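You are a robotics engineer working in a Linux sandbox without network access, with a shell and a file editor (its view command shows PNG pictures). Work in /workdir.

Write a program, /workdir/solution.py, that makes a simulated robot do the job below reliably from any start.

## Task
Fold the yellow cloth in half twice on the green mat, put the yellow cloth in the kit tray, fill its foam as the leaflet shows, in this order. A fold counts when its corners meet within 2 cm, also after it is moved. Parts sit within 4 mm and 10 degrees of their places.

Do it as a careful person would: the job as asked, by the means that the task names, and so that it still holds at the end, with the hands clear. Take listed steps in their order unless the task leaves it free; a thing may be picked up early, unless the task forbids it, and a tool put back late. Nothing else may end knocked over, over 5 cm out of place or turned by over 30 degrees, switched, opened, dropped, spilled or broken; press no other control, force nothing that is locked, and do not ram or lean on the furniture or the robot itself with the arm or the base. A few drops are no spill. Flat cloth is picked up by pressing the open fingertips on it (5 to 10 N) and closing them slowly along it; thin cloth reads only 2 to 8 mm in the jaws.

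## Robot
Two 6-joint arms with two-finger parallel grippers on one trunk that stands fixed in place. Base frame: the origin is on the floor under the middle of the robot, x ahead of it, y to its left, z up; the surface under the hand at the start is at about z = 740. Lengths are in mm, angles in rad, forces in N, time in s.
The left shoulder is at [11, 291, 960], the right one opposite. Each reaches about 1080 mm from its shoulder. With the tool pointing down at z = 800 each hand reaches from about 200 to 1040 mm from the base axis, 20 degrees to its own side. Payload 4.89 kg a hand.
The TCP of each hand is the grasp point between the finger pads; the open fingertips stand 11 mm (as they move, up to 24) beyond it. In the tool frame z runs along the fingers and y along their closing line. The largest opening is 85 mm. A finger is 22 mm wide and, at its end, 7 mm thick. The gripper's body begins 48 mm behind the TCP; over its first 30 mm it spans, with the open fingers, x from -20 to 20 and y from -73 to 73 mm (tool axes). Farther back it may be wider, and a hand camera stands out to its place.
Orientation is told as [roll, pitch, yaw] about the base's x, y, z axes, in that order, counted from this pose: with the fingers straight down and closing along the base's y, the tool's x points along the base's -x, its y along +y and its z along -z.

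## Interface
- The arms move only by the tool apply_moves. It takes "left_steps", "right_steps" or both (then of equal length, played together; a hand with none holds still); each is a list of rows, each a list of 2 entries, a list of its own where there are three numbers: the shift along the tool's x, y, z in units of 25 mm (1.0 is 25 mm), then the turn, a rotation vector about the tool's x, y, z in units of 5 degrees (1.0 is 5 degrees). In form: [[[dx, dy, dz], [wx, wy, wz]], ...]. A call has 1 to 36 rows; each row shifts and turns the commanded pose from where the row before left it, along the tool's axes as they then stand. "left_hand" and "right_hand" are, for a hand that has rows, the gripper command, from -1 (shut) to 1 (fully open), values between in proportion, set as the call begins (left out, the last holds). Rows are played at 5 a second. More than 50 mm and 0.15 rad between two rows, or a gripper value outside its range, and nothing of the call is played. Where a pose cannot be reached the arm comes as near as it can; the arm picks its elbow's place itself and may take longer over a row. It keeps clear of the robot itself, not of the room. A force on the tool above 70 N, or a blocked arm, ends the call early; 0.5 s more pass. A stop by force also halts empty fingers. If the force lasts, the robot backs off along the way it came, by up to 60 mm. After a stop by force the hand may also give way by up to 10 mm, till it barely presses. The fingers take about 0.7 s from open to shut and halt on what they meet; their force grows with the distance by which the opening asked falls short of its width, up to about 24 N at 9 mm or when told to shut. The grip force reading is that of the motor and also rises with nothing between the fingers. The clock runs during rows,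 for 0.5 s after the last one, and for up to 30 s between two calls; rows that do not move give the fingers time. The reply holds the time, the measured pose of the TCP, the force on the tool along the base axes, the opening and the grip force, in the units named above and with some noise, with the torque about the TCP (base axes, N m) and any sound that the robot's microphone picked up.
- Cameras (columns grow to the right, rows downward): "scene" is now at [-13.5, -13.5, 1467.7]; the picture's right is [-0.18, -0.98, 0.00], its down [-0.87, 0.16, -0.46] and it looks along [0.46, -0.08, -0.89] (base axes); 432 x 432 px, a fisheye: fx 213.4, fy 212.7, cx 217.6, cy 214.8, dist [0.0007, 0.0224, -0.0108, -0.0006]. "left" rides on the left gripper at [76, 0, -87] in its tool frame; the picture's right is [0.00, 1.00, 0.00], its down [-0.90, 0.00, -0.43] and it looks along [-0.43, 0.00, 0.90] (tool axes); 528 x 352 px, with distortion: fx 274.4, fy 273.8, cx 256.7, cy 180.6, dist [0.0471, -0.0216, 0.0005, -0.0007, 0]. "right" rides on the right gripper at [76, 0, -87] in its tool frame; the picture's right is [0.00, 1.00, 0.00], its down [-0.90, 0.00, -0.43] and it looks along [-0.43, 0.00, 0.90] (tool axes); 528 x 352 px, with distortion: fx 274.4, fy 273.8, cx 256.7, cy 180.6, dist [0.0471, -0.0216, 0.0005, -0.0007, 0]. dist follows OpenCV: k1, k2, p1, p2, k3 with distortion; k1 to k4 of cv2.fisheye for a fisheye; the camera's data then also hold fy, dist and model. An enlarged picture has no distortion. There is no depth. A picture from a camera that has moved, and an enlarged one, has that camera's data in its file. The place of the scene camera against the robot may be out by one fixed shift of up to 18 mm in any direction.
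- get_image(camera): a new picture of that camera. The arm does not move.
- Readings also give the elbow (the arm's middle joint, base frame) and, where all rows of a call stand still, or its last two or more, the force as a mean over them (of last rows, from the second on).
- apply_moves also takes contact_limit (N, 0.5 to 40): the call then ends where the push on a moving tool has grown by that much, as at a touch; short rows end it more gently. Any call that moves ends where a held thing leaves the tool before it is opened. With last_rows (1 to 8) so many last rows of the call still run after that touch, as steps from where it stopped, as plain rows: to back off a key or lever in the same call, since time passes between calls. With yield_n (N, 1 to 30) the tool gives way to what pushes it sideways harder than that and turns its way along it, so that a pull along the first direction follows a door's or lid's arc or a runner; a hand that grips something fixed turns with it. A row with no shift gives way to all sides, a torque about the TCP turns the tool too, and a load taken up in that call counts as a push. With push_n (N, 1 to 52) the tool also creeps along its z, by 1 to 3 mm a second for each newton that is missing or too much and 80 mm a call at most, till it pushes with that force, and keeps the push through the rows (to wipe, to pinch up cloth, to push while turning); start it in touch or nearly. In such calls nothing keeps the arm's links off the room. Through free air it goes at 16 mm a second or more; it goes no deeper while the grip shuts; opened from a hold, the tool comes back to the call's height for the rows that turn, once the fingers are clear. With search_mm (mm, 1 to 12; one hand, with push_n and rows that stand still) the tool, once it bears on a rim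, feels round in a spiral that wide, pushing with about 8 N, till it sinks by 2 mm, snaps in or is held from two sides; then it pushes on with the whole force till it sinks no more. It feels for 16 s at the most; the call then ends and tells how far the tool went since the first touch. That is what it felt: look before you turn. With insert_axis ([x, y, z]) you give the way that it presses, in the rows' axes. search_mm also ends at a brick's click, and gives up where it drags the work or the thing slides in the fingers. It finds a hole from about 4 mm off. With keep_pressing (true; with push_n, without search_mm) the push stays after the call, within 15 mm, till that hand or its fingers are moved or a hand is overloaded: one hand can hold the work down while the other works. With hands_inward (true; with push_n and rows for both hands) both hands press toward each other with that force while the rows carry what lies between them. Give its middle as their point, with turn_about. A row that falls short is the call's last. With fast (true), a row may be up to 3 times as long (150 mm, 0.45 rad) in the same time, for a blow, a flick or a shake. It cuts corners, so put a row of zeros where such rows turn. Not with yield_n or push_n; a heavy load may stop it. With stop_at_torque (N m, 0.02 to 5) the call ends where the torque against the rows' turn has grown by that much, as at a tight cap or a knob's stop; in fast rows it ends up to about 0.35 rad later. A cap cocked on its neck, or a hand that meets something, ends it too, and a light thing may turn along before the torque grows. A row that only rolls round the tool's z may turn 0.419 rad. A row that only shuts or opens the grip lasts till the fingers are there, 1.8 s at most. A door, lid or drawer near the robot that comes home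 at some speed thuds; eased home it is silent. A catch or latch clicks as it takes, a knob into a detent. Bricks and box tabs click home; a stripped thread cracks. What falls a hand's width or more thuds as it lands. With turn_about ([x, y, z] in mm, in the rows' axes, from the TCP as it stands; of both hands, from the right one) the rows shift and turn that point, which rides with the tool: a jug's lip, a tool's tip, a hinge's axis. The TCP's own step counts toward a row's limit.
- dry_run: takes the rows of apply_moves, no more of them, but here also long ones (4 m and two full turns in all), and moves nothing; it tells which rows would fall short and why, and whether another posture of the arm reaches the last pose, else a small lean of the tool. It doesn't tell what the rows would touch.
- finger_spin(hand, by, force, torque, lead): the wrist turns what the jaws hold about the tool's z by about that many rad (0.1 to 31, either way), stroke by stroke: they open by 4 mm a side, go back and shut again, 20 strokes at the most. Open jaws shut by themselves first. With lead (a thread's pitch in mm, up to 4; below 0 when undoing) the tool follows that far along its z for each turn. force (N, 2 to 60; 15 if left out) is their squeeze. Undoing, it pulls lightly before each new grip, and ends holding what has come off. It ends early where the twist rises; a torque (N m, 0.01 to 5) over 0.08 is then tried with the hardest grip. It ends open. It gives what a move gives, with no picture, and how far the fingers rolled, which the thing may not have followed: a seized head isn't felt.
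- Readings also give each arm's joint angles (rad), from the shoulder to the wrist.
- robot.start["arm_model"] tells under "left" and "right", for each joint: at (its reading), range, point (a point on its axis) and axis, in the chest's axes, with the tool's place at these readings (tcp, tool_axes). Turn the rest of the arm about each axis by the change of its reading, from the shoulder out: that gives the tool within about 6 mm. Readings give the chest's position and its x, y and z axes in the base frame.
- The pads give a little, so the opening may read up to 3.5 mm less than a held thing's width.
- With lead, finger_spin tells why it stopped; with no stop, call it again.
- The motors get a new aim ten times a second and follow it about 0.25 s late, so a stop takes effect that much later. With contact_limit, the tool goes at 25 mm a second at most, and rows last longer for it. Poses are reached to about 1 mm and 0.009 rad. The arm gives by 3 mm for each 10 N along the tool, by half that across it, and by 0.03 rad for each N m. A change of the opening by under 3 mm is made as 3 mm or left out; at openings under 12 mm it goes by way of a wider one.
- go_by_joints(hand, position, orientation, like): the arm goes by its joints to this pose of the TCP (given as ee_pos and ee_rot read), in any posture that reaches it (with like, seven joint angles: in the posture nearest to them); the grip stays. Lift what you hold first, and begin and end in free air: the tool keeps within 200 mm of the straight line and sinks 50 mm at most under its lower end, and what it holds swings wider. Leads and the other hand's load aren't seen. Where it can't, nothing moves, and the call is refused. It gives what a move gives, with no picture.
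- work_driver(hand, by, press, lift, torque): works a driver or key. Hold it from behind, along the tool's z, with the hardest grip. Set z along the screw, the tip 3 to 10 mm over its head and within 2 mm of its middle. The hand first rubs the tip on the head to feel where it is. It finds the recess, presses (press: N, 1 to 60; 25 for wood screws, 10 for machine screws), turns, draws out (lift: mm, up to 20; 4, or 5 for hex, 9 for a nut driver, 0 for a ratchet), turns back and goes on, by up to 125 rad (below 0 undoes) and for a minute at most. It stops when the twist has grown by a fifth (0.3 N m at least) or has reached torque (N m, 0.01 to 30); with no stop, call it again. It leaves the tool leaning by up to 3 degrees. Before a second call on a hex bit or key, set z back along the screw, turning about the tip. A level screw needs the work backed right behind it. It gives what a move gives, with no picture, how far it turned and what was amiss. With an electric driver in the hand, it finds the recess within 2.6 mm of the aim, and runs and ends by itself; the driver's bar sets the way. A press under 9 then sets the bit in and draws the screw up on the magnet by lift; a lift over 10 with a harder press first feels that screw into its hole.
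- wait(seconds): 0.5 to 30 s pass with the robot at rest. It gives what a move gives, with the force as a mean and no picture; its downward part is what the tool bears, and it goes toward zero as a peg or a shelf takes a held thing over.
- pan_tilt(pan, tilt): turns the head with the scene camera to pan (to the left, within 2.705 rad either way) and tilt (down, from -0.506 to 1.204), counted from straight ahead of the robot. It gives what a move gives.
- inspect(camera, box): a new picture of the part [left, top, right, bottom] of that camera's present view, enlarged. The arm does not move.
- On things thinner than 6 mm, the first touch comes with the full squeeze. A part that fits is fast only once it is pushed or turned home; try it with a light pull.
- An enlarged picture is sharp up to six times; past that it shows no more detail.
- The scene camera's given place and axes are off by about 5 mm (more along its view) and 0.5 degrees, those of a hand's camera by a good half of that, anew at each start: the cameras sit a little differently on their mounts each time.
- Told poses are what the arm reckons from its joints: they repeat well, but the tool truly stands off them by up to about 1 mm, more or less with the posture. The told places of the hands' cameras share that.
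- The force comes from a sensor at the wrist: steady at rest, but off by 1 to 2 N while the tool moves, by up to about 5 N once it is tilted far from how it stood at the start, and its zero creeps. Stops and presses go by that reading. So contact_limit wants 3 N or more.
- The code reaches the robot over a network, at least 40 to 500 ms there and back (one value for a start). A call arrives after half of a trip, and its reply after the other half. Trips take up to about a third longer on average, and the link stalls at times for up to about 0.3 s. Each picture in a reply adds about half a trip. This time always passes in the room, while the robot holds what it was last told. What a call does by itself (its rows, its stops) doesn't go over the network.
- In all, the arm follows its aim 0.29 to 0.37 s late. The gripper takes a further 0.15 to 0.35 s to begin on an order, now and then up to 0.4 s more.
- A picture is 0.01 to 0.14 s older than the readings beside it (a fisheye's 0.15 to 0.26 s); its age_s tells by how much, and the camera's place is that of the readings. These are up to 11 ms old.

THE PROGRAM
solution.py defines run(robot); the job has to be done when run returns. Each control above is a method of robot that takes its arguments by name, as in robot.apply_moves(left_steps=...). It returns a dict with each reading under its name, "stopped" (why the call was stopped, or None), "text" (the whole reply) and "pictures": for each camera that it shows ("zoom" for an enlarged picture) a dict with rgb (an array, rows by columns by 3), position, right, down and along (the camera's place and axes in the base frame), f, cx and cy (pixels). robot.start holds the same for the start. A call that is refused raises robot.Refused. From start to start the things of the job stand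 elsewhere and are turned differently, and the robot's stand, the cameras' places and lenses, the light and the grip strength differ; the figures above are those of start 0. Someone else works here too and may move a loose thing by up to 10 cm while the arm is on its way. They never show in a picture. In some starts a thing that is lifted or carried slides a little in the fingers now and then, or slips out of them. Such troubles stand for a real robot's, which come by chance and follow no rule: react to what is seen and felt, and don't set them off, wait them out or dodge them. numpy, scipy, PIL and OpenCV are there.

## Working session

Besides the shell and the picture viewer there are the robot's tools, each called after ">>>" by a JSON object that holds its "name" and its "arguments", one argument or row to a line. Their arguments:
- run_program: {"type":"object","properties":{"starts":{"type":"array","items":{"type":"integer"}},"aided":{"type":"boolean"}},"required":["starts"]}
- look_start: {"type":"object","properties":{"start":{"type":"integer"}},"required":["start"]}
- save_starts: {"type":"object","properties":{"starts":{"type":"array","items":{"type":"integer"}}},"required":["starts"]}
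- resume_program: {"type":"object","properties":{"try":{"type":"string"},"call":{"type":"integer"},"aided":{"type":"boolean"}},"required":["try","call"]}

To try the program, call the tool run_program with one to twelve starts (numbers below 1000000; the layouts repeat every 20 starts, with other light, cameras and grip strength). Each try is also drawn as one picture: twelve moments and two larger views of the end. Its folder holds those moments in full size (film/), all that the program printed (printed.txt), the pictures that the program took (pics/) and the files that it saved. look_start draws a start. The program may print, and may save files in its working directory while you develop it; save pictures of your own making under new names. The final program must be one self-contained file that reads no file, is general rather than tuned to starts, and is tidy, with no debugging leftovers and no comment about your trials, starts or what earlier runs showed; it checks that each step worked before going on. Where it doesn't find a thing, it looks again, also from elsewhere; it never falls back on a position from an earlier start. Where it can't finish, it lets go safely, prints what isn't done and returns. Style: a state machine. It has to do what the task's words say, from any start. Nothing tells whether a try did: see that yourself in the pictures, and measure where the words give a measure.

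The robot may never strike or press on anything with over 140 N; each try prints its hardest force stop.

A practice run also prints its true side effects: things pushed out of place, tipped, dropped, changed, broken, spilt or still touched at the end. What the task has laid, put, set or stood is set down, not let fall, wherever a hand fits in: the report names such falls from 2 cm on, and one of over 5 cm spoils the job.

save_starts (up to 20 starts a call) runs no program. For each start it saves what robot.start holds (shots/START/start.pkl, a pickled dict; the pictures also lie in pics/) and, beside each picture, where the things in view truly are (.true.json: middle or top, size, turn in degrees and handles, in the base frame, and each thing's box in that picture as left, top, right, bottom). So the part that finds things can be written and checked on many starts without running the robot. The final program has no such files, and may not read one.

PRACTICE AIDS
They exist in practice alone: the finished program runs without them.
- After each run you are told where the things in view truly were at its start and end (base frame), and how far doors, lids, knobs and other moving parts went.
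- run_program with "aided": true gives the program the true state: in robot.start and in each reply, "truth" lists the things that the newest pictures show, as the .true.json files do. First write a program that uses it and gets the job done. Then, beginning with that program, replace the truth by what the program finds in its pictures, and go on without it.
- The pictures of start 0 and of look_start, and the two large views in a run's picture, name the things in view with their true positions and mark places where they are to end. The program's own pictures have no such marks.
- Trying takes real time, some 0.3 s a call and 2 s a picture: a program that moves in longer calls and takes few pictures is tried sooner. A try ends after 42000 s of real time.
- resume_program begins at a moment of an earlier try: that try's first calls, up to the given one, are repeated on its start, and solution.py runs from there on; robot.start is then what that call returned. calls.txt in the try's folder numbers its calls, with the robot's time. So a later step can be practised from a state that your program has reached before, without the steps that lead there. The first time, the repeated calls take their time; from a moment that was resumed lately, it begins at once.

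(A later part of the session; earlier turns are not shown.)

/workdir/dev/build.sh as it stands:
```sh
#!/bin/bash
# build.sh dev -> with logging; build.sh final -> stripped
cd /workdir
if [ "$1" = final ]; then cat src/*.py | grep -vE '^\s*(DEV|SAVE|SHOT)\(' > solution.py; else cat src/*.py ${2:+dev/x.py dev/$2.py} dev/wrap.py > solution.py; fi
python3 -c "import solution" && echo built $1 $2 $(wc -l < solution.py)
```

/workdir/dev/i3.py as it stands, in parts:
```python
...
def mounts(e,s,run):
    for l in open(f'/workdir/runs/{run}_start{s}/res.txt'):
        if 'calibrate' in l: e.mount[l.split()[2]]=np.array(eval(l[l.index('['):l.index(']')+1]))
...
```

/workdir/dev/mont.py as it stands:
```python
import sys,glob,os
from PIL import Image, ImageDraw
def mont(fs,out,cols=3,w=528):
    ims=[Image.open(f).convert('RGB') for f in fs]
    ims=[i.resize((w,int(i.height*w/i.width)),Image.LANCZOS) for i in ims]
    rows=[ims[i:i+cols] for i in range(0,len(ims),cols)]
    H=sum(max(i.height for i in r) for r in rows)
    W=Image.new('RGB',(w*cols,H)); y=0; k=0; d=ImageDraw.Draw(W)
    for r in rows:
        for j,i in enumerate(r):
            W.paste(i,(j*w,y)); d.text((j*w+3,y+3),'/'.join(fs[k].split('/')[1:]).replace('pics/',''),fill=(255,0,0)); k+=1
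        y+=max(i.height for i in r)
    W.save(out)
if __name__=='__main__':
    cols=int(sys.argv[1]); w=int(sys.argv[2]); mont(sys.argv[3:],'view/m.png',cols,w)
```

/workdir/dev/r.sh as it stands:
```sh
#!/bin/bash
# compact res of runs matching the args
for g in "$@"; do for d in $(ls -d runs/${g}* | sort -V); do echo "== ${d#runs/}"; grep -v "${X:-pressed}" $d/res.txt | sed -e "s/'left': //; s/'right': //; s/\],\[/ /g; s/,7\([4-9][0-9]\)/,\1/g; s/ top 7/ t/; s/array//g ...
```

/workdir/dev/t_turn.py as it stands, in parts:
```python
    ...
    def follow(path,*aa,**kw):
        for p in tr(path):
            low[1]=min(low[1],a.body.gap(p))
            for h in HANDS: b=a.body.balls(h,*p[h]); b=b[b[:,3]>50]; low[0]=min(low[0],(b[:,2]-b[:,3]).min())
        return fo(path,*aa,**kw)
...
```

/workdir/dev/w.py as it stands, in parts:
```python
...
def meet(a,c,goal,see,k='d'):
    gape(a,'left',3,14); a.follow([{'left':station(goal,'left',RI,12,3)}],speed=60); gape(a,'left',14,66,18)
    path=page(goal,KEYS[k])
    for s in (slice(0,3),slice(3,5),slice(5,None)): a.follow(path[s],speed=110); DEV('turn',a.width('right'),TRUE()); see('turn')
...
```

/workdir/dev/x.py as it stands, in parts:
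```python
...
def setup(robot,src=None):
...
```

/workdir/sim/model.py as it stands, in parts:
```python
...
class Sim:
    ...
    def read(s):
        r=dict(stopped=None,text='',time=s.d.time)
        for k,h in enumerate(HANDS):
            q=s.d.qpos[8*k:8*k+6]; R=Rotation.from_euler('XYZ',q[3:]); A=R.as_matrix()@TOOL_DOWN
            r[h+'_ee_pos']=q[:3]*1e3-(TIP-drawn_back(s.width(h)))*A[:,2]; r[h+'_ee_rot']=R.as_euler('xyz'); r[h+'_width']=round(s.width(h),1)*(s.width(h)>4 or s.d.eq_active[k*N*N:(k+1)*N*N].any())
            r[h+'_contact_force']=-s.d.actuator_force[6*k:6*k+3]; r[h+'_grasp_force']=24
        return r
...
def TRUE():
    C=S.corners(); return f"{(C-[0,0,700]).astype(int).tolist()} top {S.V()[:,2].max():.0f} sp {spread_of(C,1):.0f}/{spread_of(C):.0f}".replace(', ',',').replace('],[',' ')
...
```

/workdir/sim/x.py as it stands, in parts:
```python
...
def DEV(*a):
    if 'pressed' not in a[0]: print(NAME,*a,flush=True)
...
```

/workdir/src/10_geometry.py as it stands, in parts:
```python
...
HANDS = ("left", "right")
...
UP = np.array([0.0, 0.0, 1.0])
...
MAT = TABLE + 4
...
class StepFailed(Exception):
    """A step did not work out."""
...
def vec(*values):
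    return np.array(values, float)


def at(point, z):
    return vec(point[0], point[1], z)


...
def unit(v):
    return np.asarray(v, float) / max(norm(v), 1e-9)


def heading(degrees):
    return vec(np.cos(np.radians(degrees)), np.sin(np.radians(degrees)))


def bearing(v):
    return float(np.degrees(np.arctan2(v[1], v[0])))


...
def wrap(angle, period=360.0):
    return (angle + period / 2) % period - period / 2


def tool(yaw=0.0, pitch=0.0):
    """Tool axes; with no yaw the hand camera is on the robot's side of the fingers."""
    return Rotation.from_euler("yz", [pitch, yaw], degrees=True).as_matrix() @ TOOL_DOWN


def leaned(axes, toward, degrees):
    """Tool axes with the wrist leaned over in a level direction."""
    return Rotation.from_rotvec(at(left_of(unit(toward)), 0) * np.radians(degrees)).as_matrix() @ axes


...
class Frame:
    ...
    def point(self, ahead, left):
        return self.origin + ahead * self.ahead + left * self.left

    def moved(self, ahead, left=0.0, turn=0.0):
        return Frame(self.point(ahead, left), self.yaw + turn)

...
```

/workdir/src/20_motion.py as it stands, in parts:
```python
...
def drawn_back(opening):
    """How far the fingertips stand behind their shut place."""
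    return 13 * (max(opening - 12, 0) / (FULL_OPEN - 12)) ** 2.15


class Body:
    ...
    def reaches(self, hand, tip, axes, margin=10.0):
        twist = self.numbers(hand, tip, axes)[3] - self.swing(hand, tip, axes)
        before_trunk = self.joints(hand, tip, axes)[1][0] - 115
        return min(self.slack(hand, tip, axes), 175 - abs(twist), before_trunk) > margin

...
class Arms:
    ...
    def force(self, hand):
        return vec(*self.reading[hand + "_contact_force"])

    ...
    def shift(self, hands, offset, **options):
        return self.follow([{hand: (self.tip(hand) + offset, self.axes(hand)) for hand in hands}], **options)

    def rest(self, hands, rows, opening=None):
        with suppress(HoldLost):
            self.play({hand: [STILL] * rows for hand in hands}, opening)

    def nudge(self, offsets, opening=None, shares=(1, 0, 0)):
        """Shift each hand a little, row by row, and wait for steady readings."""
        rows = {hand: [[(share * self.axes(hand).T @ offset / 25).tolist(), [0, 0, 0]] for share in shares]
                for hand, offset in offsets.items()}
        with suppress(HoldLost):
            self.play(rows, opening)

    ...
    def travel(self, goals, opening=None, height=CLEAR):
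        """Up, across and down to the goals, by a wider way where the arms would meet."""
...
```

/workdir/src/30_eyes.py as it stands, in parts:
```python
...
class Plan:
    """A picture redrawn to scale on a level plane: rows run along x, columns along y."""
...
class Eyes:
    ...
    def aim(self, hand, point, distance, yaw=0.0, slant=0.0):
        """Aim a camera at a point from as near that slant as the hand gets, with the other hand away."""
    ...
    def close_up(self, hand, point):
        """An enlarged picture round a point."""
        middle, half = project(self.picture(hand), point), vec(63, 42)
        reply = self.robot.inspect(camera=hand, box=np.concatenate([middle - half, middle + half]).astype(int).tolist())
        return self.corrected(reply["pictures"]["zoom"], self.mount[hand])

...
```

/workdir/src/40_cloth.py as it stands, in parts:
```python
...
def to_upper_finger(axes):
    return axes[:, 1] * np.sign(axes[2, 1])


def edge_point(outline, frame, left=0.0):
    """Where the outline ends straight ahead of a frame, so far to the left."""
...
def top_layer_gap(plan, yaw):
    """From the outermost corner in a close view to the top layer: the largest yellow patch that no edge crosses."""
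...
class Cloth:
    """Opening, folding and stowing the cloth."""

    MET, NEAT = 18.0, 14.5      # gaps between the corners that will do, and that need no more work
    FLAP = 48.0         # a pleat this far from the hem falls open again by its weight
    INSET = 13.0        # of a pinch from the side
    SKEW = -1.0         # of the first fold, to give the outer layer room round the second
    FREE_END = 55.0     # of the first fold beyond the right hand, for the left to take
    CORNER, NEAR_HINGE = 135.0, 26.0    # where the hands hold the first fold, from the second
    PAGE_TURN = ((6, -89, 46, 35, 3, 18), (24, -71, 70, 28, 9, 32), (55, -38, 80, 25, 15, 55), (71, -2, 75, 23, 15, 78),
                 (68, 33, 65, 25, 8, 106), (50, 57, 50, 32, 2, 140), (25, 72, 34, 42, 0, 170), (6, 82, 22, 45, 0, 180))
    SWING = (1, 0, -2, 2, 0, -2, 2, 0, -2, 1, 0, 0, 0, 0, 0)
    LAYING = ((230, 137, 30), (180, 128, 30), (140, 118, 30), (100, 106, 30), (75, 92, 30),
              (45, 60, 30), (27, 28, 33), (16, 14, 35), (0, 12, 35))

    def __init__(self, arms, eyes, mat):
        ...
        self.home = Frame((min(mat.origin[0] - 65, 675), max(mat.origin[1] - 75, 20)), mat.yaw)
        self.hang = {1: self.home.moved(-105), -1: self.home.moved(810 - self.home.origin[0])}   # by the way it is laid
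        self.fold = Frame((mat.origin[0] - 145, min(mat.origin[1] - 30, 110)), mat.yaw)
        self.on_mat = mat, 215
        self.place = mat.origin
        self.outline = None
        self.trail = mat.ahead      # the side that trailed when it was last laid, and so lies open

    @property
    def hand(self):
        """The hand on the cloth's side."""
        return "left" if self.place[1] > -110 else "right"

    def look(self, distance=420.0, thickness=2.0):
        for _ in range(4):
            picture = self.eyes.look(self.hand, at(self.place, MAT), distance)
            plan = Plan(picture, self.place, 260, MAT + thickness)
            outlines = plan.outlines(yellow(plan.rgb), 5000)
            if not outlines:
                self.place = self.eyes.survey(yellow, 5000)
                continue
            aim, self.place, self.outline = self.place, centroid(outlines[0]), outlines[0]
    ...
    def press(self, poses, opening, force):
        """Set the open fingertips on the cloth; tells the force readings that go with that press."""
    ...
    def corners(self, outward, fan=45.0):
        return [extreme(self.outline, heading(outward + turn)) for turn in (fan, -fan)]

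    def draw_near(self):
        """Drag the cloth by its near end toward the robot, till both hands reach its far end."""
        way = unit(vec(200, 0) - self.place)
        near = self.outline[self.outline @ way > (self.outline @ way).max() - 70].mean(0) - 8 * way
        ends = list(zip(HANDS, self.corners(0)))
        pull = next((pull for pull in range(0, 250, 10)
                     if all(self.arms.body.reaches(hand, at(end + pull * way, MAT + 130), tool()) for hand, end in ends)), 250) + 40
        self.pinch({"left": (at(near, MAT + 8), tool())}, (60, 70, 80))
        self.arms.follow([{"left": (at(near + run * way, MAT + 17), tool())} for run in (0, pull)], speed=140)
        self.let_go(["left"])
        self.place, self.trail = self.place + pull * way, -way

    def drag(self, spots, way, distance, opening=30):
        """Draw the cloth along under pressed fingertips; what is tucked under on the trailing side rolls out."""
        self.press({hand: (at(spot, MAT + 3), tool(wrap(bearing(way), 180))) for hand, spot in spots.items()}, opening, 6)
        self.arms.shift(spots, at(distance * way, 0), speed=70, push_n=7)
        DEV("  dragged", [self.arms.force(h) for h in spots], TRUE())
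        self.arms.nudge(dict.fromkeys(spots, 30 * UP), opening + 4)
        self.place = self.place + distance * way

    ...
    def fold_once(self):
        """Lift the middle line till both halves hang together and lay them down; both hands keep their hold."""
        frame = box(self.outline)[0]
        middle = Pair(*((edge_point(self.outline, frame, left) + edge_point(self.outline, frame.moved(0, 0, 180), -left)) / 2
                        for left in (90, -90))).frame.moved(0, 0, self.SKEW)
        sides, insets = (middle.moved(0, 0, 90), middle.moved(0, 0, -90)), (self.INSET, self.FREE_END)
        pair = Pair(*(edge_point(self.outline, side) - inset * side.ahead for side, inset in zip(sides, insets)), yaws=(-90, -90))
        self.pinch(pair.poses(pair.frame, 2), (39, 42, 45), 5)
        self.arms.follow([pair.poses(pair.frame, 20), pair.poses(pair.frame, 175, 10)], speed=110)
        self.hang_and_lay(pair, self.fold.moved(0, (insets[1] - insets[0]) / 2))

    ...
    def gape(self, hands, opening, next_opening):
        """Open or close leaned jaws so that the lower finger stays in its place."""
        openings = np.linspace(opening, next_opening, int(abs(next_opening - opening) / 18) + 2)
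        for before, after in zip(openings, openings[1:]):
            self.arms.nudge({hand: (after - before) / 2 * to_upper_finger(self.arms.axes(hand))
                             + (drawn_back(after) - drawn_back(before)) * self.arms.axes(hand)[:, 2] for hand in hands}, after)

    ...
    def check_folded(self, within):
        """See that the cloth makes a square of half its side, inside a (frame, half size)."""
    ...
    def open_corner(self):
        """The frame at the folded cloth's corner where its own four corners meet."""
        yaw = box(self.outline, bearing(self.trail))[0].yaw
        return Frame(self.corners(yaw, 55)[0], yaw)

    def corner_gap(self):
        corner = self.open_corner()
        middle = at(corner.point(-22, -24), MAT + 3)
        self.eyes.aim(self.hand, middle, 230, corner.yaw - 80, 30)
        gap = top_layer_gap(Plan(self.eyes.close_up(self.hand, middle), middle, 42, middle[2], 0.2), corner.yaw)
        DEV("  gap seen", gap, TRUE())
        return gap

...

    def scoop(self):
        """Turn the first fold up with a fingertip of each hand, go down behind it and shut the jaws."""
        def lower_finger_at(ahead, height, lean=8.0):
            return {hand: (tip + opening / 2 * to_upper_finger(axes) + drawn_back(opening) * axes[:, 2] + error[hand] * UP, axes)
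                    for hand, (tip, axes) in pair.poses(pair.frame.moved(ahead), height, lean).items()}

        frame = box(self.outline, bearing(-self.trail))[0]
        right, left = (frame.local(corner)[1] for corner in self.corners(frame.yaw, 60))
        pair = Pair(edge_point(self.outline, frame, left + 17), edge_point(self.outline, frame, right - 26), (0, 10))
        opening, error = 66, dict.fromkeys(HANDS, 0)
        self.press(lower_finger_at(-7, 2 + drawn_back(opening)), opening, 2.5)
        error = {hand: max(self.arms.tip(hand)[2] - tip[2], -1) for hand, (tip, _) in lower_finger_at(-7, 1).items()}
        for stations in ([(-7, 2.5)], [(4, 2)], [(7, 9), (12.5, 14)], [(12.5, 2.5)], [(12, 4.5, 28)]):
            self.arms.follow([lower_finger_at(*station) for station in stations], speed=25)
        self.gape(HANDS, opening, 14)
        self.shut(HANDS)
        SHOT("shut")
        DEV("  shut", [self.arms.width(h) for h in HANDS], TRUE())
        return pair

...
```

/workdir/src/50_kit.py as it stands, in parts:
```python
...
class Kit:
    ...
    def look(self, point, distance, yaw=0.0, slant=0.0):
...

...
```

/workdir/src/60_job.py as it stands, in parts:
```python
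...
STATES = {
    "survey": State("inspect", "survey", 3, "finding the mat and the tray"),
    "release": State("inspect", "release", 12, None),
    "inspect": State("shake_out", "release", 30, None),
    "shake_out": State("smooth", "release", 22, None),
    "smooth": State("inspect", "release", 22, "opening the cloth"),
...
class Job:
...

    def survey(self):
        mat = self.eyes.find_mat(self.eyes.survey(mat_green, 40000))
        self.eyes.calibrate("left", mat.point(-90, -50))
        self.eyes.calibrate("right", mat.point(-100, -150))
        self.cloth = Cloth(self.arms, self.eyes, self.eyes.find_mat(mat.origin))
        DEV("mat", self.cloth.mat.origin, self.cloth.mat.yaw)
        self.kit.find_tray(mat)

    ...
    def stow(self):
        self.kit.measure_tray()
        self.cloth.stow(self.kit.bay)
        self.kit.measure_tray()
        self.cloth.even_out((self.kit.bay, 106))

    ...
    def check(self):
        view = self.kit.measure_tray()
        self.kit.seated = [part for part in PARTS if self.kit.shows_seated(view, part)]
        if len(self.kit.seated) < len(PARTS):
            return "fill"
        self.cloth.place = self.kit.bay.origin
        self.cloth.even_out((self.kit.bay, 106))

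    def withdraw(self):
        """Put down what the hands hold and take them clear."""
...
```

>>> {"name": "resume_program", "arguments": {
  "try": "158_start51",
  "call": 215,
  "aided": true
}}

```text
start 51: the program ran to its end; ended at 456 s after 16 calls; force stops 0; side effects: none; picture: runs/167_start51/film.png
truly, at the start (base frame, mm): yellow cloth middle [712.0, 268.0, 760.0], its own corners [[697.0, 321.0, 745.0], [642.0, 253.0, 745.0], [825.0, 234.0, 745.0], [802.0, 373.0, 745.0]], 31% lying open; green mat top [725.0, 180.0, 744.0], turned 90.0 degrees; kit tray top [630.0, -190.0, 744.0], turned -90.0 degrees; blue spray bottle middle [753.0, -392.0, 789.0], turned 173.0 degrees; red primer bottle middle [735.0, -325.0, 774.0], turned 180.0 degrees; green wax tube middle [492.0, -222.0, 780.0], turned -61.0 degrees; pocket squeegee middle [559.0, -345.0, 789.0], turned -90.0 degrees; felt block middle [501.0, -461.0, 770.0], turned -5.0 degrees; kit tray middle [680.0, -190.0, 755.0], turned -90.0 degrees
truly, at the end (base frame, mm): yellow cloth middle [628.0, -179.0, 748.0], its own corners [[687.0, -102.0, 745.0], [692.0, -118.0, 753.0], [688.0, -102.0, 748.0], [688.0, -102.0, 747.0]], 26% lying open; green mat top [725.0, 180.0, 744.0], turned 90.0 degrees; kit tray top [630.0, -190.0, 744.0], turned -90.0 degrees; blue spray bottle middle [753.0, -392.0, 789.0], turned 173.0 degrees; red primer bottle middle [735.0, -325.0, 774.0], turned 180.0 degrees; green wax tube middle [492.0, -222.0, 780.0], turned -61.0 degrees; pocket squeegee middle [559.0, -345.0, 789.0], turned -90.0 degrees; felt block middle [501.0, -461.0, 770.0], turned -5.0 degrees; kit tray middle [680.0, -190.0, 755.0], turned -90.0 degrees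; cleaning kit leaflet middle [947.0, -314.0, 873.0], turned -89.0 degrees; wax tin middle [480.0, 735.0, 748.0], turned -100.0 degrees; brush middle [580.0, 745.0, 749.0], turned -96.0 degrees
```

>>> {"name": "resume_program", "arguments": {
  "try": "158_start44",
  "call": 224,
  "aided": true
}}

```text
start 44: the program ran to its end; ended at 434 s after 16 calls; force stops 0; side effects: none; picture: runs/168_start44/film.png
truly, at the start (base frame, mm): yellow cloth middle [736.0, 213.0, 761.0], its own corners [[699.0, 258.0, 745.0], [664.0, 195.0, 745.0], [850.0, 216.0, 745.0], [798.0, 338.0, 745.0]], 30% lying open; green mat top [675.0, 180.0, 744.0], turned 90.0 degrees; kit tray top [580.0, -190.0, 744.0], turned -90.0 degrees; blue spray bottle middle [733.0, -427.0, 789.0], turned -82.0 degrees; red primer bottle middle [759.0, -358.0, 774.0], turned 19.0 degrees; green wax tube middle [562.0, -344.0, 780.0], turned -133.0 degrees; pocket squeegee middle [509.0, -345.0, 789.0], turned -90.0 degrees; felt block middle [659.0, -347.0, 770.0], turned -109.0 degrees; kit tray middle [630.0, -190.0, 755.0], turned -90.0 degrees; cleaning kit leaflet middle [911.0, -305.0, 873.0], turned -86.0 degrees
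truly, at the end (base frame, mm): yellow cloth middle [576.0, -179.0, 748.0], its own corners [[637.0, -105.0, 745.0], [633.0, -121.0, 751.0], [636.0, -100.0, 746.0], [635.0, -101.0, 745.0]], 27% lying open; green mat top [675.0, 180.0, 744.0], turned 90.0 degrees; kit tray top [580.0, -190.0, 744.0], turned -90.0 degrees; blue spray bottle middle [733.0, -427.0, 789.0], turned -82.0 degrees; red primer bottle middle [759.0, -358.0, 774.0], turned 19.0 degrees; green wax tube middle [562.0, -344.0, 780.0], turned -133.0 degrees; pocket squeegee middle [509.0, -345.0, 789.0], turned -90.0 degrees; felt block middle [659.0, -347.0, 770.0], turned -109.0 degrees; kit tray middle [630.0, -190.0, 755.0], turned -90.0 degrees; cleaning kit leaflet middle [911.0, -305.0, 873.0], turned -86.0 degrees; brush middle [530.0, 745.0, 749.0], turned -96.0 degrees; wax tin middle [430.0, 735.0, 748.0], turned -100.0 degrees
```

>>> {"name": "resume_program", "arguments": {
  "try": "158_start54",
  "call": 249,
  "aided": true
}}

```text
start 54: the program ran to its end; ended at 505 s after 16 calls; force stops 0; side effects: none; picture: runs/169_start54/film.png
truly, at the start (base frame, mm): yellow cloth middle [714.0, 109.0, 760.0], its own corners [[697.0, 148.0, 745.0], [634.0, 105.0, 745.0], [799.0, 46.0, 745.0], [840.0, 180.0, 751.0]], 30% lying open; green mat top [675.0, 80.0, 744.0], turned 90.0 degrees; kit tray top [580.0, -290.0, 744.0], turned -90.0 degrees; blue spray bottle middle [605.0, -432.0, 789.0], turned -65.0 degrees; red primer bottle middle [592.0, -530.0, 774.0], turned -5.0 degrees; green wax tube middle [385.0, -352.0, 780.0], turned -111.0 degrees; pocket squeegee middle [509.0, -445.0, 789.0], turned -90.0 degrees; felt block middle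 [701.0, -470.0, 770.0], turned -167.0 degrees; kit tray middle [630.0, -290.0, 755.0], turned -90.0 degrees; cleaning kit leaflet middle [908.0, -405.0, 873.0], turned -90.0 degrees
truly, at the end (base frame, mm): yellow cloth middle [578.0, -281.0, 748.0], its own corners [[644.0, -218.0, 745.0], [648.0, -217.0, 753.0], [643.0, -207.0, 746.0], [642.0, -207.0, 745.0]], 26% lying open; green mat top [675.0, 80.0, 744.0], turned 90.0 degrees; kit tray top [580.0, -290.0, 744.0], turned -90.0 degrees; blue spray bottle middle [605.0, -432.0, 789.0], turned -65.0 degrees; red primer bottle middle [592.0, -530.0, 774.0], turned -5.0 degrees; green wax tube middle [385.0, -352.0, 780.0], turned -111.0 degrees; pocket squeegee middle [509.0, -445.0, 789.0], turned -90.0 degrees; felt block middle [701.0, -470.0, 770.0], turned -167.0 degrees; kit tray middle [630.0, -290.0, 755.0], turned -90.0 degrees; cleaning kit leaflet middle [908.0, -405.0, 873.0], turned -90.0 degrees; brush middle [530.0, 645.0, 749.0], turned -96.0 degrees; wax tin middle [430.0, 635.0, 748.0], turned -100.0 degrees; red pack middle [335.0, 645.0, 748.0], turned -87.0 degrees
```

```bash
cd /workdir && X=look dev/r.sh 167 168 169
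```

```text
== 167_start51
7 drawn -26 -0.4 -0.3 1.4 692,-121,45 696,-141,51 691,-123,48 693,-120,47 t64 sp 22
8 drawn 14 -0.2 -1.1 0.6 682,-95,45 685,-101,62 681,-94,51 682,-94,47 t70 sp 18
9 drawn -6 -0.8 0.1 1.4 684,-100,45 689,-117,53 684,-101,49 685,-100,47 t63 sp 19
10 drawn 14 -0.5 -1.5 1.5 682,-95,45 685,-102,60 681,-94,49 682,-94,46 t69 sp 17
11 drawn -6 -0.2 -0.1 1.2 684,-100,45 690,-117,53 685,-100,48 686,-100,47 t63 sp 20
12 drawn 20 -0.5 -1.8 2.4 683,-96,45 685,-99,62 683,-94,50 683,-95,47 t71 sp 17
13 drawn -6 -0.6 0.4 2.3 684,-100,45 689,-117,54 685,-100,48 685,-100,47 t63 sp 20
14 drawn 20 -0.2 -1.8 1.7 683,-95,45 685,-100,62 683,-94,49 683,-94,47 t71 sp 18
15 drawn -6 -0.5 -0.2 1.5 686,-102,45 691,-119,54 688,-103,48 688,-102,47 t63 sp 20
16 off 687,-102,45 692,-118,53 688,-102,48 688,-102,47 t63 sp 19
== 168_start44
7 drawn -35 -0.1 -0.4 1. 647,-136,45 637,-152,50 646,-130,47 645,-130,45 t61 sp 24
8 drawn 14 0.6 -0.8 0.2 634,-95,45 626,-104,59 632,-94,48 631,-94,45 t71 sp 18
9 drawn -6 0.3 0.6 0.5 638,-105,45 631,-122,51 636,-100,46 635,-100,45 t62 sp 23
10 drawn 14 0.7 -1.6 0.7 635,-95,45 626,-105,59 633,-94,48 632,-94,45 t71 sp 19
11 drawn -6 0.1 0.2 0.2 638,-104,45 631,-121,51 636,-99,46 635,-99,45 t62 sp 23
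12 drawn 20 1. -1.6 0.8 635,-95,45 629,-102,62 633,-94,48 632,-94,46 t74 sp 19
13 drawn -6 0. 0.9 1.2 637,-104,45 631,-121,51 635,-100,46 635,-101,45 t63 sp 22
14 drawn 20 0.3 -1.9 1.2 635,-95,45 629,-102,62 634,-94,49 632,-94,46 t74 sp 19
15 drawn -6 0.4 0. 1.2 637,-105,45 632,-121,51 635,-100,46 635,-101,45 t64 sp 22
16 off 637,-105,45 633,-121,51 636,-100,46 635,-101,45 t64 sp 22
== 169_start54
7 drawn -25 -0.4 -0.4 1.3 646,-229,45 650,-239,48 645,-221,47 643,-222,45 t60 sp 19
8 drawn 14 -0.5 -1.8 1.2 636,-195,45 640,-200,59 635,-193,47 634,-193,45 t66 sp 17
9 drawn -6 0.3 -0.1 0.6 640,-210,45 646,-217,52 639,-201,46 637,-202,45 t60 sp 19
10 drawn 14 -0.2 -1.8 0.4 636,-195,45 641,-200,60 636,-193,46 635,-194,45 t65 sp 17
11 drawn -6 -0.2 0. 0.4 641,-210,45 647,-218,52 640,-202,46 639,-203,45 t60 sp 18
12 drawn 20 0. -2.2 1.1 637,-195,45 641,-198,61 638,-193,47 636,-194,45 t67 sp 17
13 drawn -6 0. -0.1 1.5 643,-216,45 647,-220,51 641,-204,46 640,-205,45 t59 sp 18
14 drawn 20 -0.1 -1.6 0.5 637,-195,45 639,-194,62 637,-194,47 636,-194,45 t67 sp 17
15 drawn -6 -0.4 0.2 1.3 644,-219,45 648,-218,53 643,-207,47 642,-207,45 t59 sp 15
16 off 644,-218,45 648,-217,53 643,-207,46 642,-207,45 t59 sp 14
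```

```bash
cd /workdir
cat >> dev/i3.py <<'E'
def squeeze(self,push,pull,low,back=16,ang=0,opening=62):
    side = self.open_corner().moved(-back, 0, 90)
    lean=np.degrees((low-2.2)/50)
    axes = leaned(tool(side.yaw - 90-ang), heading(side.yaw - ang), lean)
    stop = at(edge_point(self.outline, side) + 3 * side.ahead, MAT + 2.2); h=self.hand; u=to_upper_finger(axes)
    tip = stop + opening / 2 * u + drawn_back(opening) * axes[:, 2]
    self.arms.travel({h: (tip + 35 * UP, axes)}, opening, MAT + 60)
    self.arms.follow([{h: (tip, axes)}], speed=25, contact_limit=4)
    for k in range(2):
        after=opening-(push+pull)/2
        self.arms.nudge({h:(push-pull)/4*u+(drawn_back(after)-drawn_back(opening))*axes[:,2]},after); opening=after
    DEV("  drawn", low, self.arms.force(h), TRUE())
    self.arms.nudge({h: 35 * UP}); DEV("  off", TRUE())
def run(robot):
    a,e,c,bay,s=setup(robot); mounts(e,s,158)
    for push,pull in ((18,4),(18,4),(24,4)):
        c.look(300,4)
        squeeze(c,push,pull,3.8)
E
dev/build.sh dev i3
```

```text
built dev i3 1762
```

>>> {"name": "resume_program", "arguments": {
  "try": "158_start51",
  "call": 215,
  "aided": true
}}

```text
start 51: the program ran to its end; ended at 470 s after 26 calls; force stops 0; side effects: none; picture: runs/170_start51/film.png
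truly, at the start (base frame, mm): yellow cloth middle [712.0, 268.0, 760.0], its own corners [[697.0, 321.0, 745.0], [642.0, 253.0, 745.0], [825.0, 234.0, 745.0], [802.0, 373.0, 745.0]], 31% lying open; green mat top [725.0, 180.0, 744.0], turned 90.0 degrees; kit tray top [630.0, -190.0, 744.0], turned -90.0 degrees; blue spray bottle middle [753.0, -392.0, 789.0], turned 173.0 degrees; red primer bottle middle [735.0, -325.0, 774.0], turned 180.0 degrees; green wax tube middle [492.0, -222.0, 780.0], turned -61.0 degrees; pocket squeegee middle [559.0, -345.0, 789.0], turned -90.0 degrees; felt block middle [501.0, -461.0, 770.0], turned -5.0 degrees; kit tray middle [680.0, -190.0, 755.0], turned -90.0 degrees
truly, at the end (base frame, mm): yellow cloth middle [627.0, -190.0, 748.0], its own corners [[687.0, -113.0, 745.0], [691.0, -129.0, 755.0], [689.0, -113.0, 748.0], [688.0, -112.0, 746.0]], 27% lying open; green mat top [725.0, 180.0, 744.0], turned 90.0 degrees; kit tray top [630.0, -190.0, 744.0], turned -90.0 degrees; blue spray bottle middle [753.0, -392.0, 789.0], turned 173.0 degrees; red primer bottle middle [735.0, -325.0, 774.0], turned 180.0 degrees; green wax tube middle [492.0, -222.0, 780.0], turned -61.0 degrees; pocket squeegee middle [559.0, -345.0, 789.0], turned -90.0 degrees; felt block middle [501.0, -461.0, 770.0], turned -5.0 degrees; kit tray middle [680.0, -190.0, 755.0], turned -90.0 degrees; cleaning kit leaflet middle [947.0, -314.0, 873.0], turned -89.0 degrees; wax tin middle [480.0, 735.0, 748.0], turned -100.0 degrees; brush middle [580.0, 745.0, 749.0], turned -96.0 degrees
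```

>>> {"name": "resume_program", "arguments": {
  "try": "158_start44",
  "call": 224,
  "aided": true
}}

```text
start 44: the program ran to its end; ended at 447 s after 26 calls; force stops 0; side effects: none; picture: runs/171_start44/film.png
truly, at the start (base frame, mm): yellow cloth middle [736.0, 213.0, 761.0], its own corners [[699.0, 258.0, 745.0], [664.0, 195.0, 745.0], [850.0, 216.0, 745.0], [798.0, 338.0, 745.0]], 30% lying open; green mat top [675.0, 180.0, 744.0], turned 90.0 degrees; kit tray top [580.0, -190.0, 744.0], turned -90.0 degrees; blue spray bottle middle [733.0, -427.0, 789.0], turned -82.0 degrees; red primer bottle middle [759.0, -358.0, 774.0], turned 19.0 degrees; green wax tube middle [562.0, -344.0, 780.0], turned -133.0 degrees; pocket squeegee middle [509.0, -345.0, 789.0], turned -90.0 degrees; felt block middle [659.0, -347.0, 770.0], turned -109.0 degrees; kit tray middle [630.0, -190.0, 755.0], turned -90.0 degrees; cleaning kit leaflet middle [911.0, -305.0, 873.0], turned -86.0 degrees
truly, at the end (base frame, mm): yellow cloth middle [575.0, -197.0, 748.0], its own corners [[647.0, -130.0, 745.0], [639.0, -145.0, 752.0], [645.0, -125.0, 747.0], [645.0, -125.0, 745.0]], 27% lying open; green mat top [675.0, 180.0, 744.0], turned 90.0 degrees; kit tray top [580.0, -190.0, 744.0], turned -90.0 degrees; blue spray bottle middle [733.0, -427.0, 789.0], turned -82.0 degrees; red primer bottle middle [759.0, -358.0, 774.0], turned 19.0 degrees; green wax tube middle [562.0, -344.0, 780.0], turned -133.0 degrees; pocket squeegee middle [509.0, -345.0, 789.0], turned -90.0 degrees; felt block middle [659.0, -347.0, 770.0], turned -109.0 degrees; kit tray middle [630.0, -190.0, 755.0], turned -90.0 degrees; cleaning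 kit leaflet middle [911.0, -305.0, 873.0], turned -86.0 degrees; brush middle [530.0, 745.0, 749.0], turned -96.0 degrees; wax tin middle [430.0, 735.0, 748.0], turned -100.0 degrees
```

>>> {"name": "resume_program", "arguments": {
  "try": "158_start54",
  "call": 249,
  "aided": true
}}

```text
start 54: the program ran to its end; ended at 516 s after 26 calls; force stops 0; side effects: none; picture: runs/172_start54/film.png
truly, at the start (base frame, mm): yellow cloth middle [714.0, 109.0, 760.0], its own corners [[697.0, 148.0, 745.0], [634.0, 105.0, 745.0], [799.0, 46.0, 745.0], [840.0, 180.0, 751.0]], 30% lying open; green mat top [675.0, 80.0, 744.0], turned 90.0 degrees; kit tray top [580.0, -290.0, 744.0], turned -90.0 degrees; blue spray bottle middle [605.0, -432.0, 789.0], turned -65.0 degrees; red primer bottle middle [592.0, -530.0, 774.0], turned -5.0 degrees; green wax tube middle [385.0, -352.0, 780.0], turned -111.0 degrees; pocket squeegee middle [509.0, -445.0, 789.0], turned -90.0 degrees; felt block middle [701.0, -470.0, 770.0], turned -167.0 degrees; kit tray middle [630.0, -290.0, 755.0], turned -90.0 degrees; cleaning kit leaflet middle [908.0, -405.0, 873.0], turned -90.0 degrees
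truly, at the end (base frame, mm): yellow cloth middle [579.0, -290.0, 748.0], its own corners [[645.0, -219.0, 745.0], [647.0, -229.0, 752.0], [640.0, -213.0, 745.0], [642.0, -215.0, 745.0]], 27% lying open; green mat top [675.0, 80.0, 744.0], turned 90.0 degrees; kit tray top [580.0, -290.0, 744.0], turned -90.0 degrees; blue spray bottle middle [605.0, -432.0, 789.0], turned -65.0 degrees; red primer bottle middle [592.0, -530.0, 774.0], turned -5.0 degrees; green wax tube middle [385.0, -352.0, 780.0], turned -111.0 degrees; pocket squeegee middle [509.0, -445.0, 789.0], turned -90.0 degrees; felt block middle [701.0, -470.0, 770.0], turned -167.0 degrees; kit tray middle [630.0, -290.0, 755.0], turned -90.0 degrees; cleaning kit leaflet middle [908.0, -405.0, 873.0], turned -90.0 degrees; brush middle [530.0, 645.0, 749.0], turned -96.0 degrees; wax tin middle [430.0, 635.0, 748.0], turned -100.0 degrees; red pack middle [335.0, 645.0, 748.0], turned -87.0 degrees
```

```bash
cd /workdir && X=look dev/r.sh 170 171 172
```

```text
== 170_start51
9 drawn 3.8 -0.6 0.2 1.5 692,-139,45 693,-141,65 691,-137,52 693,-138,47 t74 sp 20
10 off 690,-119,45 694,-136,53 690,-120,49 691,-117,46 t63 sp 20
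17 drawn 3.8 0. -0.4 1.8 690,-135,45 692,-137,65 691,-133,52 691,-134,47 t73 sp 20
18 off 688,-115,45 693,-131,52 688,-115,49 688,-113,46 t63 sp 20
25 drawn 3.8 -1. -0.8 2.1 690,-137,45 688,-139,69 691,-135,51 691,-136,47 t78 sp 24
26 off 687,-113,45 691,-129,55 689,-113,48 688,-112,46 t63 sp 19
== 171_start44
9 drawn 3.8 0.4 0. 2.5 646,-143,45 635,-156,64 644,-146,50 643,-142,45 t75 sp 26
10 off 646,-132,45 637,-147,51 644,-127,47 643,-127,45 t62 sp 22
17 drawn 3.8 -0.4 -0.5 2.5 646,-140,45 636,-152,64 644,-143,48 643,-138,45 t75 sp 25
18 off 646,-130,45 638,-146,51 644,-126,47 643,-125,45 t62 sp 22
25 drawn 3.8 0.5 0.6 1.6 646,-149,46 637,-156,65 644,-149,49 643,-148,45 t76 sp 22
26 off 647,-130,45 639,-145,52 645,-125,47 645,-125,45 t64 sp 22
== 172_start54
9 drawn 3.8 0.3 -0.2 2.2 645,-236,45 648,-243,62 645,-235,48 644,-234,45 t70 sp 20
10 off 646,-225,45 649,-236,50 643,-219,46 643,-221,45 t59 sp 18
17 drawn 3.8 0. -0.7 3.1 645,-238,45 646,-241,62 643,-235,46 643,-236,45 t71 sp 18
18 off 644,-222,45 648,-232,51 641,-215,46 642,-217,45 t60 sp 19
25 drawn 3.8 0. -0.8 2.8 645,-241,45 645,-243,64 643,-238,46 643,-239,45 t74 sp 20
26 off 645,-219,45 647,-229,52 640,-213,45 642,-215,45 t61 sp 19
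```

```bash
cd /workdir
sed -i 's|lean=np.degrees((low-2.2)/50)|lean=np.degrees((low-2.2)/(opening-(push+pull)/2))|' dev/i3.py
cat >> dev/i3.py <<'E'
def run(robot):
    a,e,c,bay,s=setup(robot); mounts(e,s,158)
    for low,back in ((5.5,45),(4.2,45)):
        c.look(300,4)
        squeeze(c,4,12,low,back,0,32)
    c.look(300,4); c.corner_gap()
E
dev/build.sh dev i3
```

```text
built dev i3 1768
```

>>> {"name": "resume_program", "arguments": {
  "try": "158_start51",
  "call": 215,
  "aided": true
}}

```text
start 51: the program ran to its end; ended at 465 s after 25 calls; force stops 0; side effects: none; picture: runs/173_start51/film.png
truly, at the start (base frame, mm): yellow cloth middle [712.0, 268.0, 760.0], its own corners [[697.0, 321.0, 745.0], [642.0, 253.0, 745.0], [825.0, 234.0, 745.0], [802.0, 373.0, 745.0]], 31% lying open; green mat top [725.0, 180.0, 744.0], turned 90.0 degrees; kit tray top [630.0, -190.0, 744.0], turned -90.0 degrees; blue spray bottle middle [753.0, -392.0, 789.0], turned 173.0 degrees; red primer bottle middle [735.0, -325.0, 774.0], turned 180.0 degrees; green wax tube middle [492.0, -222.0, 780.0], turned -61.0 degrees; pocket squeegee middle [559.0, -345.0, 789.0], turned -90.0 degrees; felt block middle [501.0, -461.0, 770.0], turned -5.0 degrees; kit tray middle [680.0, -190.0, 755.0], turned -90.0 degrees
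truly, at the end (base frame, mm): yellow cloth middle [626.0, -187.0, 748.0], its own corners [[692.0, -113.0, 745.0], [695.0, -123.0, 751.0], [692.0, -115.0, 748.0], [691.0, -112.0, 747.0]], 26% lying open; green mat top [725.0, 180.0, 744.0], turned 90.0 degrees; kit tray top [630.0, -190.0, 744.0], turned -90.0 degrees; blue spray bottle middle [753.0, -392.0, 789.0], turned 173.0 degrees; red primer bottle middle [735.0, -325.0, 774.0], turned 180.0 degrees; green wax tube middle [492.0, -222.0, 780.0], turned -61.0 degrees; pocket squeegee middle [559.0, -345.0, 789.0], turned -90.0 degrees; felt block middle [501.0, -461.0, 770.0], turned -5.0 degrees; kit tray middle [680.0, -190.0, 755.0], turned -90.0 degrees; cleaning kit leaflet middle [947.0, -314.0, 873.0], turned -89.0 degrees; wax tin middle [480.0, 735.0, 748.0], turned -100.0 degrees; brush middle [580.0, 745.0, 749.0], turned -96.0 degrees
```

>>> {"name": "resume_program", "arguments": {
  "try": "158_start44",
  "call": 224,
  "aided": true
}}

```text
start 44: the program ran to its end; ended at 443 s after 25 calls; force stops 0; side effects: none; picture: runs/174_start44/film.png
truly, at the start (base frame, mm): yellow cloth middle [736.0, 213.0, 761.0], its own corners [[699.0, 258.0, 745.0], [664.0, 195.0, 745.0], [850.0, 216.0, 745.0], [798.0, 338.0, 745.0]], 30% lying open; green mat top [675.0, 180.0, 744.0], turned 90.0 degrees; kit tray top [580.0, -190.0, 744.0], turned -90.0 degrees; blue spray bottle middle [733.0, -427.0, 789.0], turned -82.0 degrees; red primer bottle middle [759.0, -358.0, 774.0], turned 19.0 degrees; green wax tube middle [562.0, -344.0, 780.0], turned -133.0 degrees; pocket squeegee middle [509.0, -345.0, 789.0], turned -90.0 degrees; felt block middle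 [659.0, -347.0, 770.0], turned -109.0 degrees; kit tray middle [630.0, -190.0, 755.0], turned -90.0 degrees; cleaning kit leaflet middle [911.0, -305.0, 873.0], turned -86.0 degrees
truly, at the end (base frame, mm): yellow cloth middle [574.0, -192.0, 748.0], its own corners [[648.0, -128.0, 745.0], [635.0, -136.0, 750.0], [645.0, -123.0, 747.0], [645.0, -123.0, 745.0]], 26% lying open; green mat top [675.0, 180.0, 744.0], turned 90.0 degrees; kit tray top [580.0, -190.0, 744.0], turned -90.0 degrees; blue spray bottle middle [733.0, -427.0, 789.0], turned -82.0 degrees; red primer bottle middle [759.0, -358.0, 774.0], turned 19.0 degrees; green wax tube middle [562.0, -344.0, 780.0], turned -133.0 degrees; pocket squeegee middle [509.0, -345.0, 789.0], turned -90.0 degrees; felt block middle [659.0, -347.0, 770.0], turned -109.0 degrees; kit tray middle [630.0, -190.0, 755.0], turned -90.0 degrees; cleaning kit leaflet middle [911.0, -305.0, 873.0], turned -86.0 degrees; brush middle [530.0, 745.0, 749.0], turned -96.0 degrees; wax tin middle [430.0, 735.0, 748.0], turned -100.0 degrees
```

>>> {"name": "resume_program", "arguments": {
  "try": "158_start54",
  "call": 249,
  "aided": true
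}}

```text
start 54: the program ran to its end; ended at 512 s after 25 calls; force stops 0; side effects: none; picture: runs/175_start54/film.png
truly, at the start (base frame, mm): yellow cloth middle [714.0, 109.0, 760.0], its own corners [[697.0, 148.0, 745.0], [634.0, 105.0, 745.0], [799.0, 46.0, 745.0], [840.0, 180.0, 751.0]], 30% lying open; green mat top [675.0, 80.0, 744.0], turned 90.0 degrees; kit tray top [580.0, -290.0, 744.0], turned -90.0 degrees; blue spray bottle middle [605.0, -432.0, 789.0], turned -65.0 degrees; red primer bottle middle [592.0, -530.0, 774.0], turned -5.0 degrees; green wax tube middle [385.0, -352.0, 780.0], turned -111.0 degrees; pocket squeegee middle [509.0, -445.0, 789.0], turned -90.0 degrees; felt block middle [701.0, -470.0, 770.0], turned -167.0 degrees; kit tray middle [630.0, -290.0, 755.0], turned -90.0 degrees; cleaning kit leaflet middle [908.0, -405.0, 873.0], turned -90.0 degrees
truly, at the end (base frame, mm): yellow cloth middle [578.0, -287.0, 748.0], its own corners [[646.0, -220.0, 745.0], [648.0, -224.0, 748.0], [644.0, -212.0, 746.0], [644.0, -214.0, 745.0]], 26% lying open; green mat top [675.0, 80.0, 744.0], turned 90.0 degrees; kit tray top [580.0, -290.0, 744.0], turned -90.0 degrees; blue spray bottle middle [605.0, -432.0, 789.0], turned -65.0 degrees; red primer bottle middle [592.0, -530.0, 774.0], turned -5.0 degrees; green wax tube middle [385.0, -352.0, 780.0], turned -111.0 degrees; pocket squeegee middle [509.0, -445.0, 789.0], turned -90.0 degrees; felt block middle [701.0, -470.0, 770.0], turned -167.0 degrees; kit tray middle [630.0, -290.0, 755.0], turned -90.0 degrees; cleaning kit leaflet middle [908.0, -405.0, 873.0], turned -90.0 degrees; brush middle [530.0, 645.0, 749.0], turned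 -96.0 degrees; wax tin middle [430.0, 635.0, 748.0], turned -100.0 degrees; red pack middle [335.0, 645.0, 748.0], turned -87.0 degrees
```

```bash
cd /workdir && X=look dev/r.sh 173 174 175;  python3 dev/mont.py 3 420 runs/17[345]*/o*gap.png $(for r in 173 174 175; do ls runs/$r*/o*look.png | tail -1; done)
```

```text
== 173_start51
9 drawn 5.5 -0.3 -0.8 1.8 691,-117,45 693,-133,53 691,-119,48 692,-116,47 t65 sp 18
10 off 691,-117,45 694,-133,52 691,-118,48 692,-115,47 t64 sp 19
17 drawn 4.2 0. -0.6 2. 691,-114,45 693,-123,51 691,-116,48 690,-112,46 t66 sp 12
18 off 692,-113,45 695,-123,51 692,-115,48 691,-112,47 t65 sp 12
25 gap seen 11.0 692,-113,45 695,-123,51 692,-115,48 691,-112,47 t65 sp 12
== 174_start44
9 drawn 5.5 0.5 -0.3 1.8 647,-132,45 636,-136,52 644,-127,48 643,-128,46 t64 sp 14
10 off 647,-132,45 634,-142,50 645,-127,47 644,-126,45 t63 sp 20
17 drawn 4.2 0.6 -0.5 2. 647,-129,45 637,-137,50 645,-123,47 644,-123,46 t63 sp 16
18 off 648,-128,45 635,-136,50 645,-123,47 645,-123,45 t63 sp 17
25 gap seen 12.7 648,-128,45 635,-136,50 645,-123,47 645,-123,45 t63 sp 17
== 175_start54
9 drawn 5.5 -0.2 -1. 1.1 646,-226,45 648,-227,48 643,-217,46 643,-219,45 t59 sp 11
10 off 646,-225,45 648,-228,48 644,-217,46 644,-219,45 t58 sp 12
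17 drawn 4.2 0.4 -0.8 1.7 646,-221,45 647,-223,48 643,-213,46 643,-215,45 t60 sp 11
18 off 646,-220,45 648,-224,48 644,-212,46 644,-214,45 t59 sp 13
25 gap seen 9.5 646,-220,45 648,-224,48 644,-212,46 644,-214,45 t59 sp 13
```

View /workdir/view/m.png

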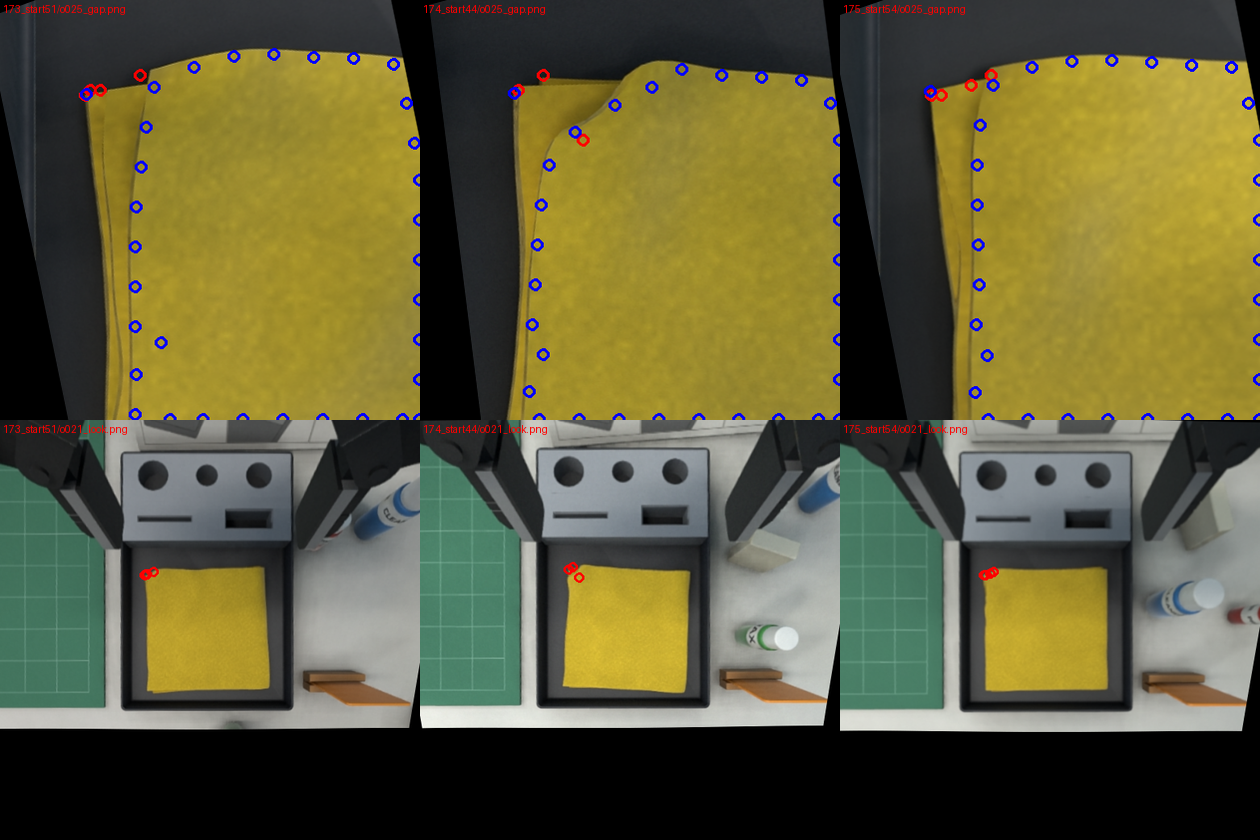

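```bash
cd /workdir
python3 - <<'E'
import re
f='/workdir/src/40_cloth.py'; s=open(f).read()
def rep(a,b):
    global s
    assert s.count(a)==1,a
    s=s.replace(a,b)
def between(a,b,new):
    global s
    i=s.index(a); j=s.index(b,i); s=s[:i]+new+s[j:]
rep('''    MET, NEAT = 18.0, 14.5      # gaps between the corners that will do, and that need no more work
''','''    MET = 18.0          # the widest gap between the corners that will do
''')
rep('''    SKEW = -1.0         # of the first fold, to give the outer layer room round the second
''','')
rep('.frame.moved(0, 0, self.SKEW)','.frame')
between('    def draw_near(self):','    def drag(self','''    def draw_near(self):
        """Drag the cloth toward the robot, till both hands reach its far end."""
        way = unit(vec(200, 0) - self.place)
        ends = list(zip(HANDS, self.corners(0)))
        pull = next((pull for pull in range(0, 250, 10)
                     if all(self.arms.body.reaches(hand, at(end + pull * way, MAT + 130), tool()) for hand, end in ends)), 250) + 40
        self.drag({"left": self.place}, way, pull, 40, 90)
        self.trail = -way

''')
between('    def drag(self','        self.arms.shift(spots','''    def drag(self, spots, way, distance, opening=30, turn=0):
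        """Draw the cloth along under pressed fingertips; what is tucked under on the trailing side rolls out."""
        axes = tool(wrap(bearing(way), 180))
        self.press({hand: (at(spot, MAT + 3), axes) for hand, spot in spots.items()}, opening, 6)
''')
between('    def corner_gap(self):','    def scoop(self):','''    def corner_gap(self, within):
        self.check_folded(within)
        corner = self.open_corner()
        middle = at(corner.point(-22, -24), MAT + 3)
        self.eyes.aim(self.hand, middle, 230, corner.yaw - 80, 30)
        gap = top_layer_gap(Plan(self.eyes.close_up(self.hand, middle), middle, 42, middle[2], 0.2), corner.yaw)
        DEV("  gap seen", gap, TRUE())
        return gap

    def draw_top(self, gap):
        """Draw the top layer with one fingertip toward the other, a stop beside the cloth, too near for the rest to arch."""
        side, opening = self.open_corner().moved(-45, 0, 90), np.clip(gap + 12, 32, 48)
        axes = leaned(tool(side.yaw - 90), side.ahead, np.degrees(2.5 / (opening - 8)))
        stop = at(edge_point(self.outline, side) + 3 * side.ahead, MAT + 2.2)
        tip = stop + opening / 2 * to_upper_finger(axes) + drawn_back(opening) * axes[:, 2]
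        self.arms.travel({self.hand: (tip + 35 * UP, axes)}, opening, MAT + 60)
        self.arms.follow([{self.hand: (tip, axes)}], speed=25, contact_limit=4)
        self.arms.rest([self.hand], 1, opening - 8)
        self.gape([self.hand], opening - 8, 16)
        DEV("  drawn", opening, self.arms.tip(self.hand)[2] - MAT, self.arms.force(self.hand), TRUE())
        self.arms.nudge({self.hand: 35 * UP})

    def even_out(self, within):
        """Bring the corners of the folded cloth together, and see that they meet."""
        gap = self.corner_gap(within)
        for enough in (11, 14, self.MET):
            self.draw_top(gap)
            gap = self.corner_gap(within)
            if gap < enough:
                return
        raise StepFailed("the cloth's corners do not meet")

''')
# the jaws already lie across the way
rep('self.drag({"left": self.place}, way, pull, 40, 90)','self.drag({"left": self.place}, way, pull, 50)')
rep('''opening=30, turn=0):''','''opening=30):''')
rep('''        axes = tool(wrap(bearing(way), 180))
        self.press({hand: (at(spot, MAT + 3), axes) for hand, spot in spots.items()}, opening, 6)
''','''        self.press({hand: (at(spot, MAT + 3), tool(wrap(bearing(way), 180))) for hand, spot in spots.items()}, opening, 6)
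''')
open(f,'w').write(s)
f='/workdir/src/60_job.py'; s=open(f).read()
rep('''        self.cloth.place = self.kit.bay.origin
        self.cloth.even_out((self.kit.bay, 106))
''','''        self.cloth.place = self.kit.bay.origin
        if self.cloth.corner_gap(self.in_tray) > self.cloth.MET:
            self.cloth.even_out(self.in_tray)
''')
rep('self.cloth.even_out((self.kit.bay, 106))','self.cloth.even_out(self.in_tray)')
rep('''    def survey(self):
''','''    @property
    def in_tray(self):
        return self.kit.bay, 106

    def survey(self):
''')
open(f,'w').write(s)
E
cat > dev/c1.py <<'E'

STATES['stow']=STATES['stow']._replace(next=None)
E
dev/build.sh dev c1
```

```text
built dev c1 1703
```

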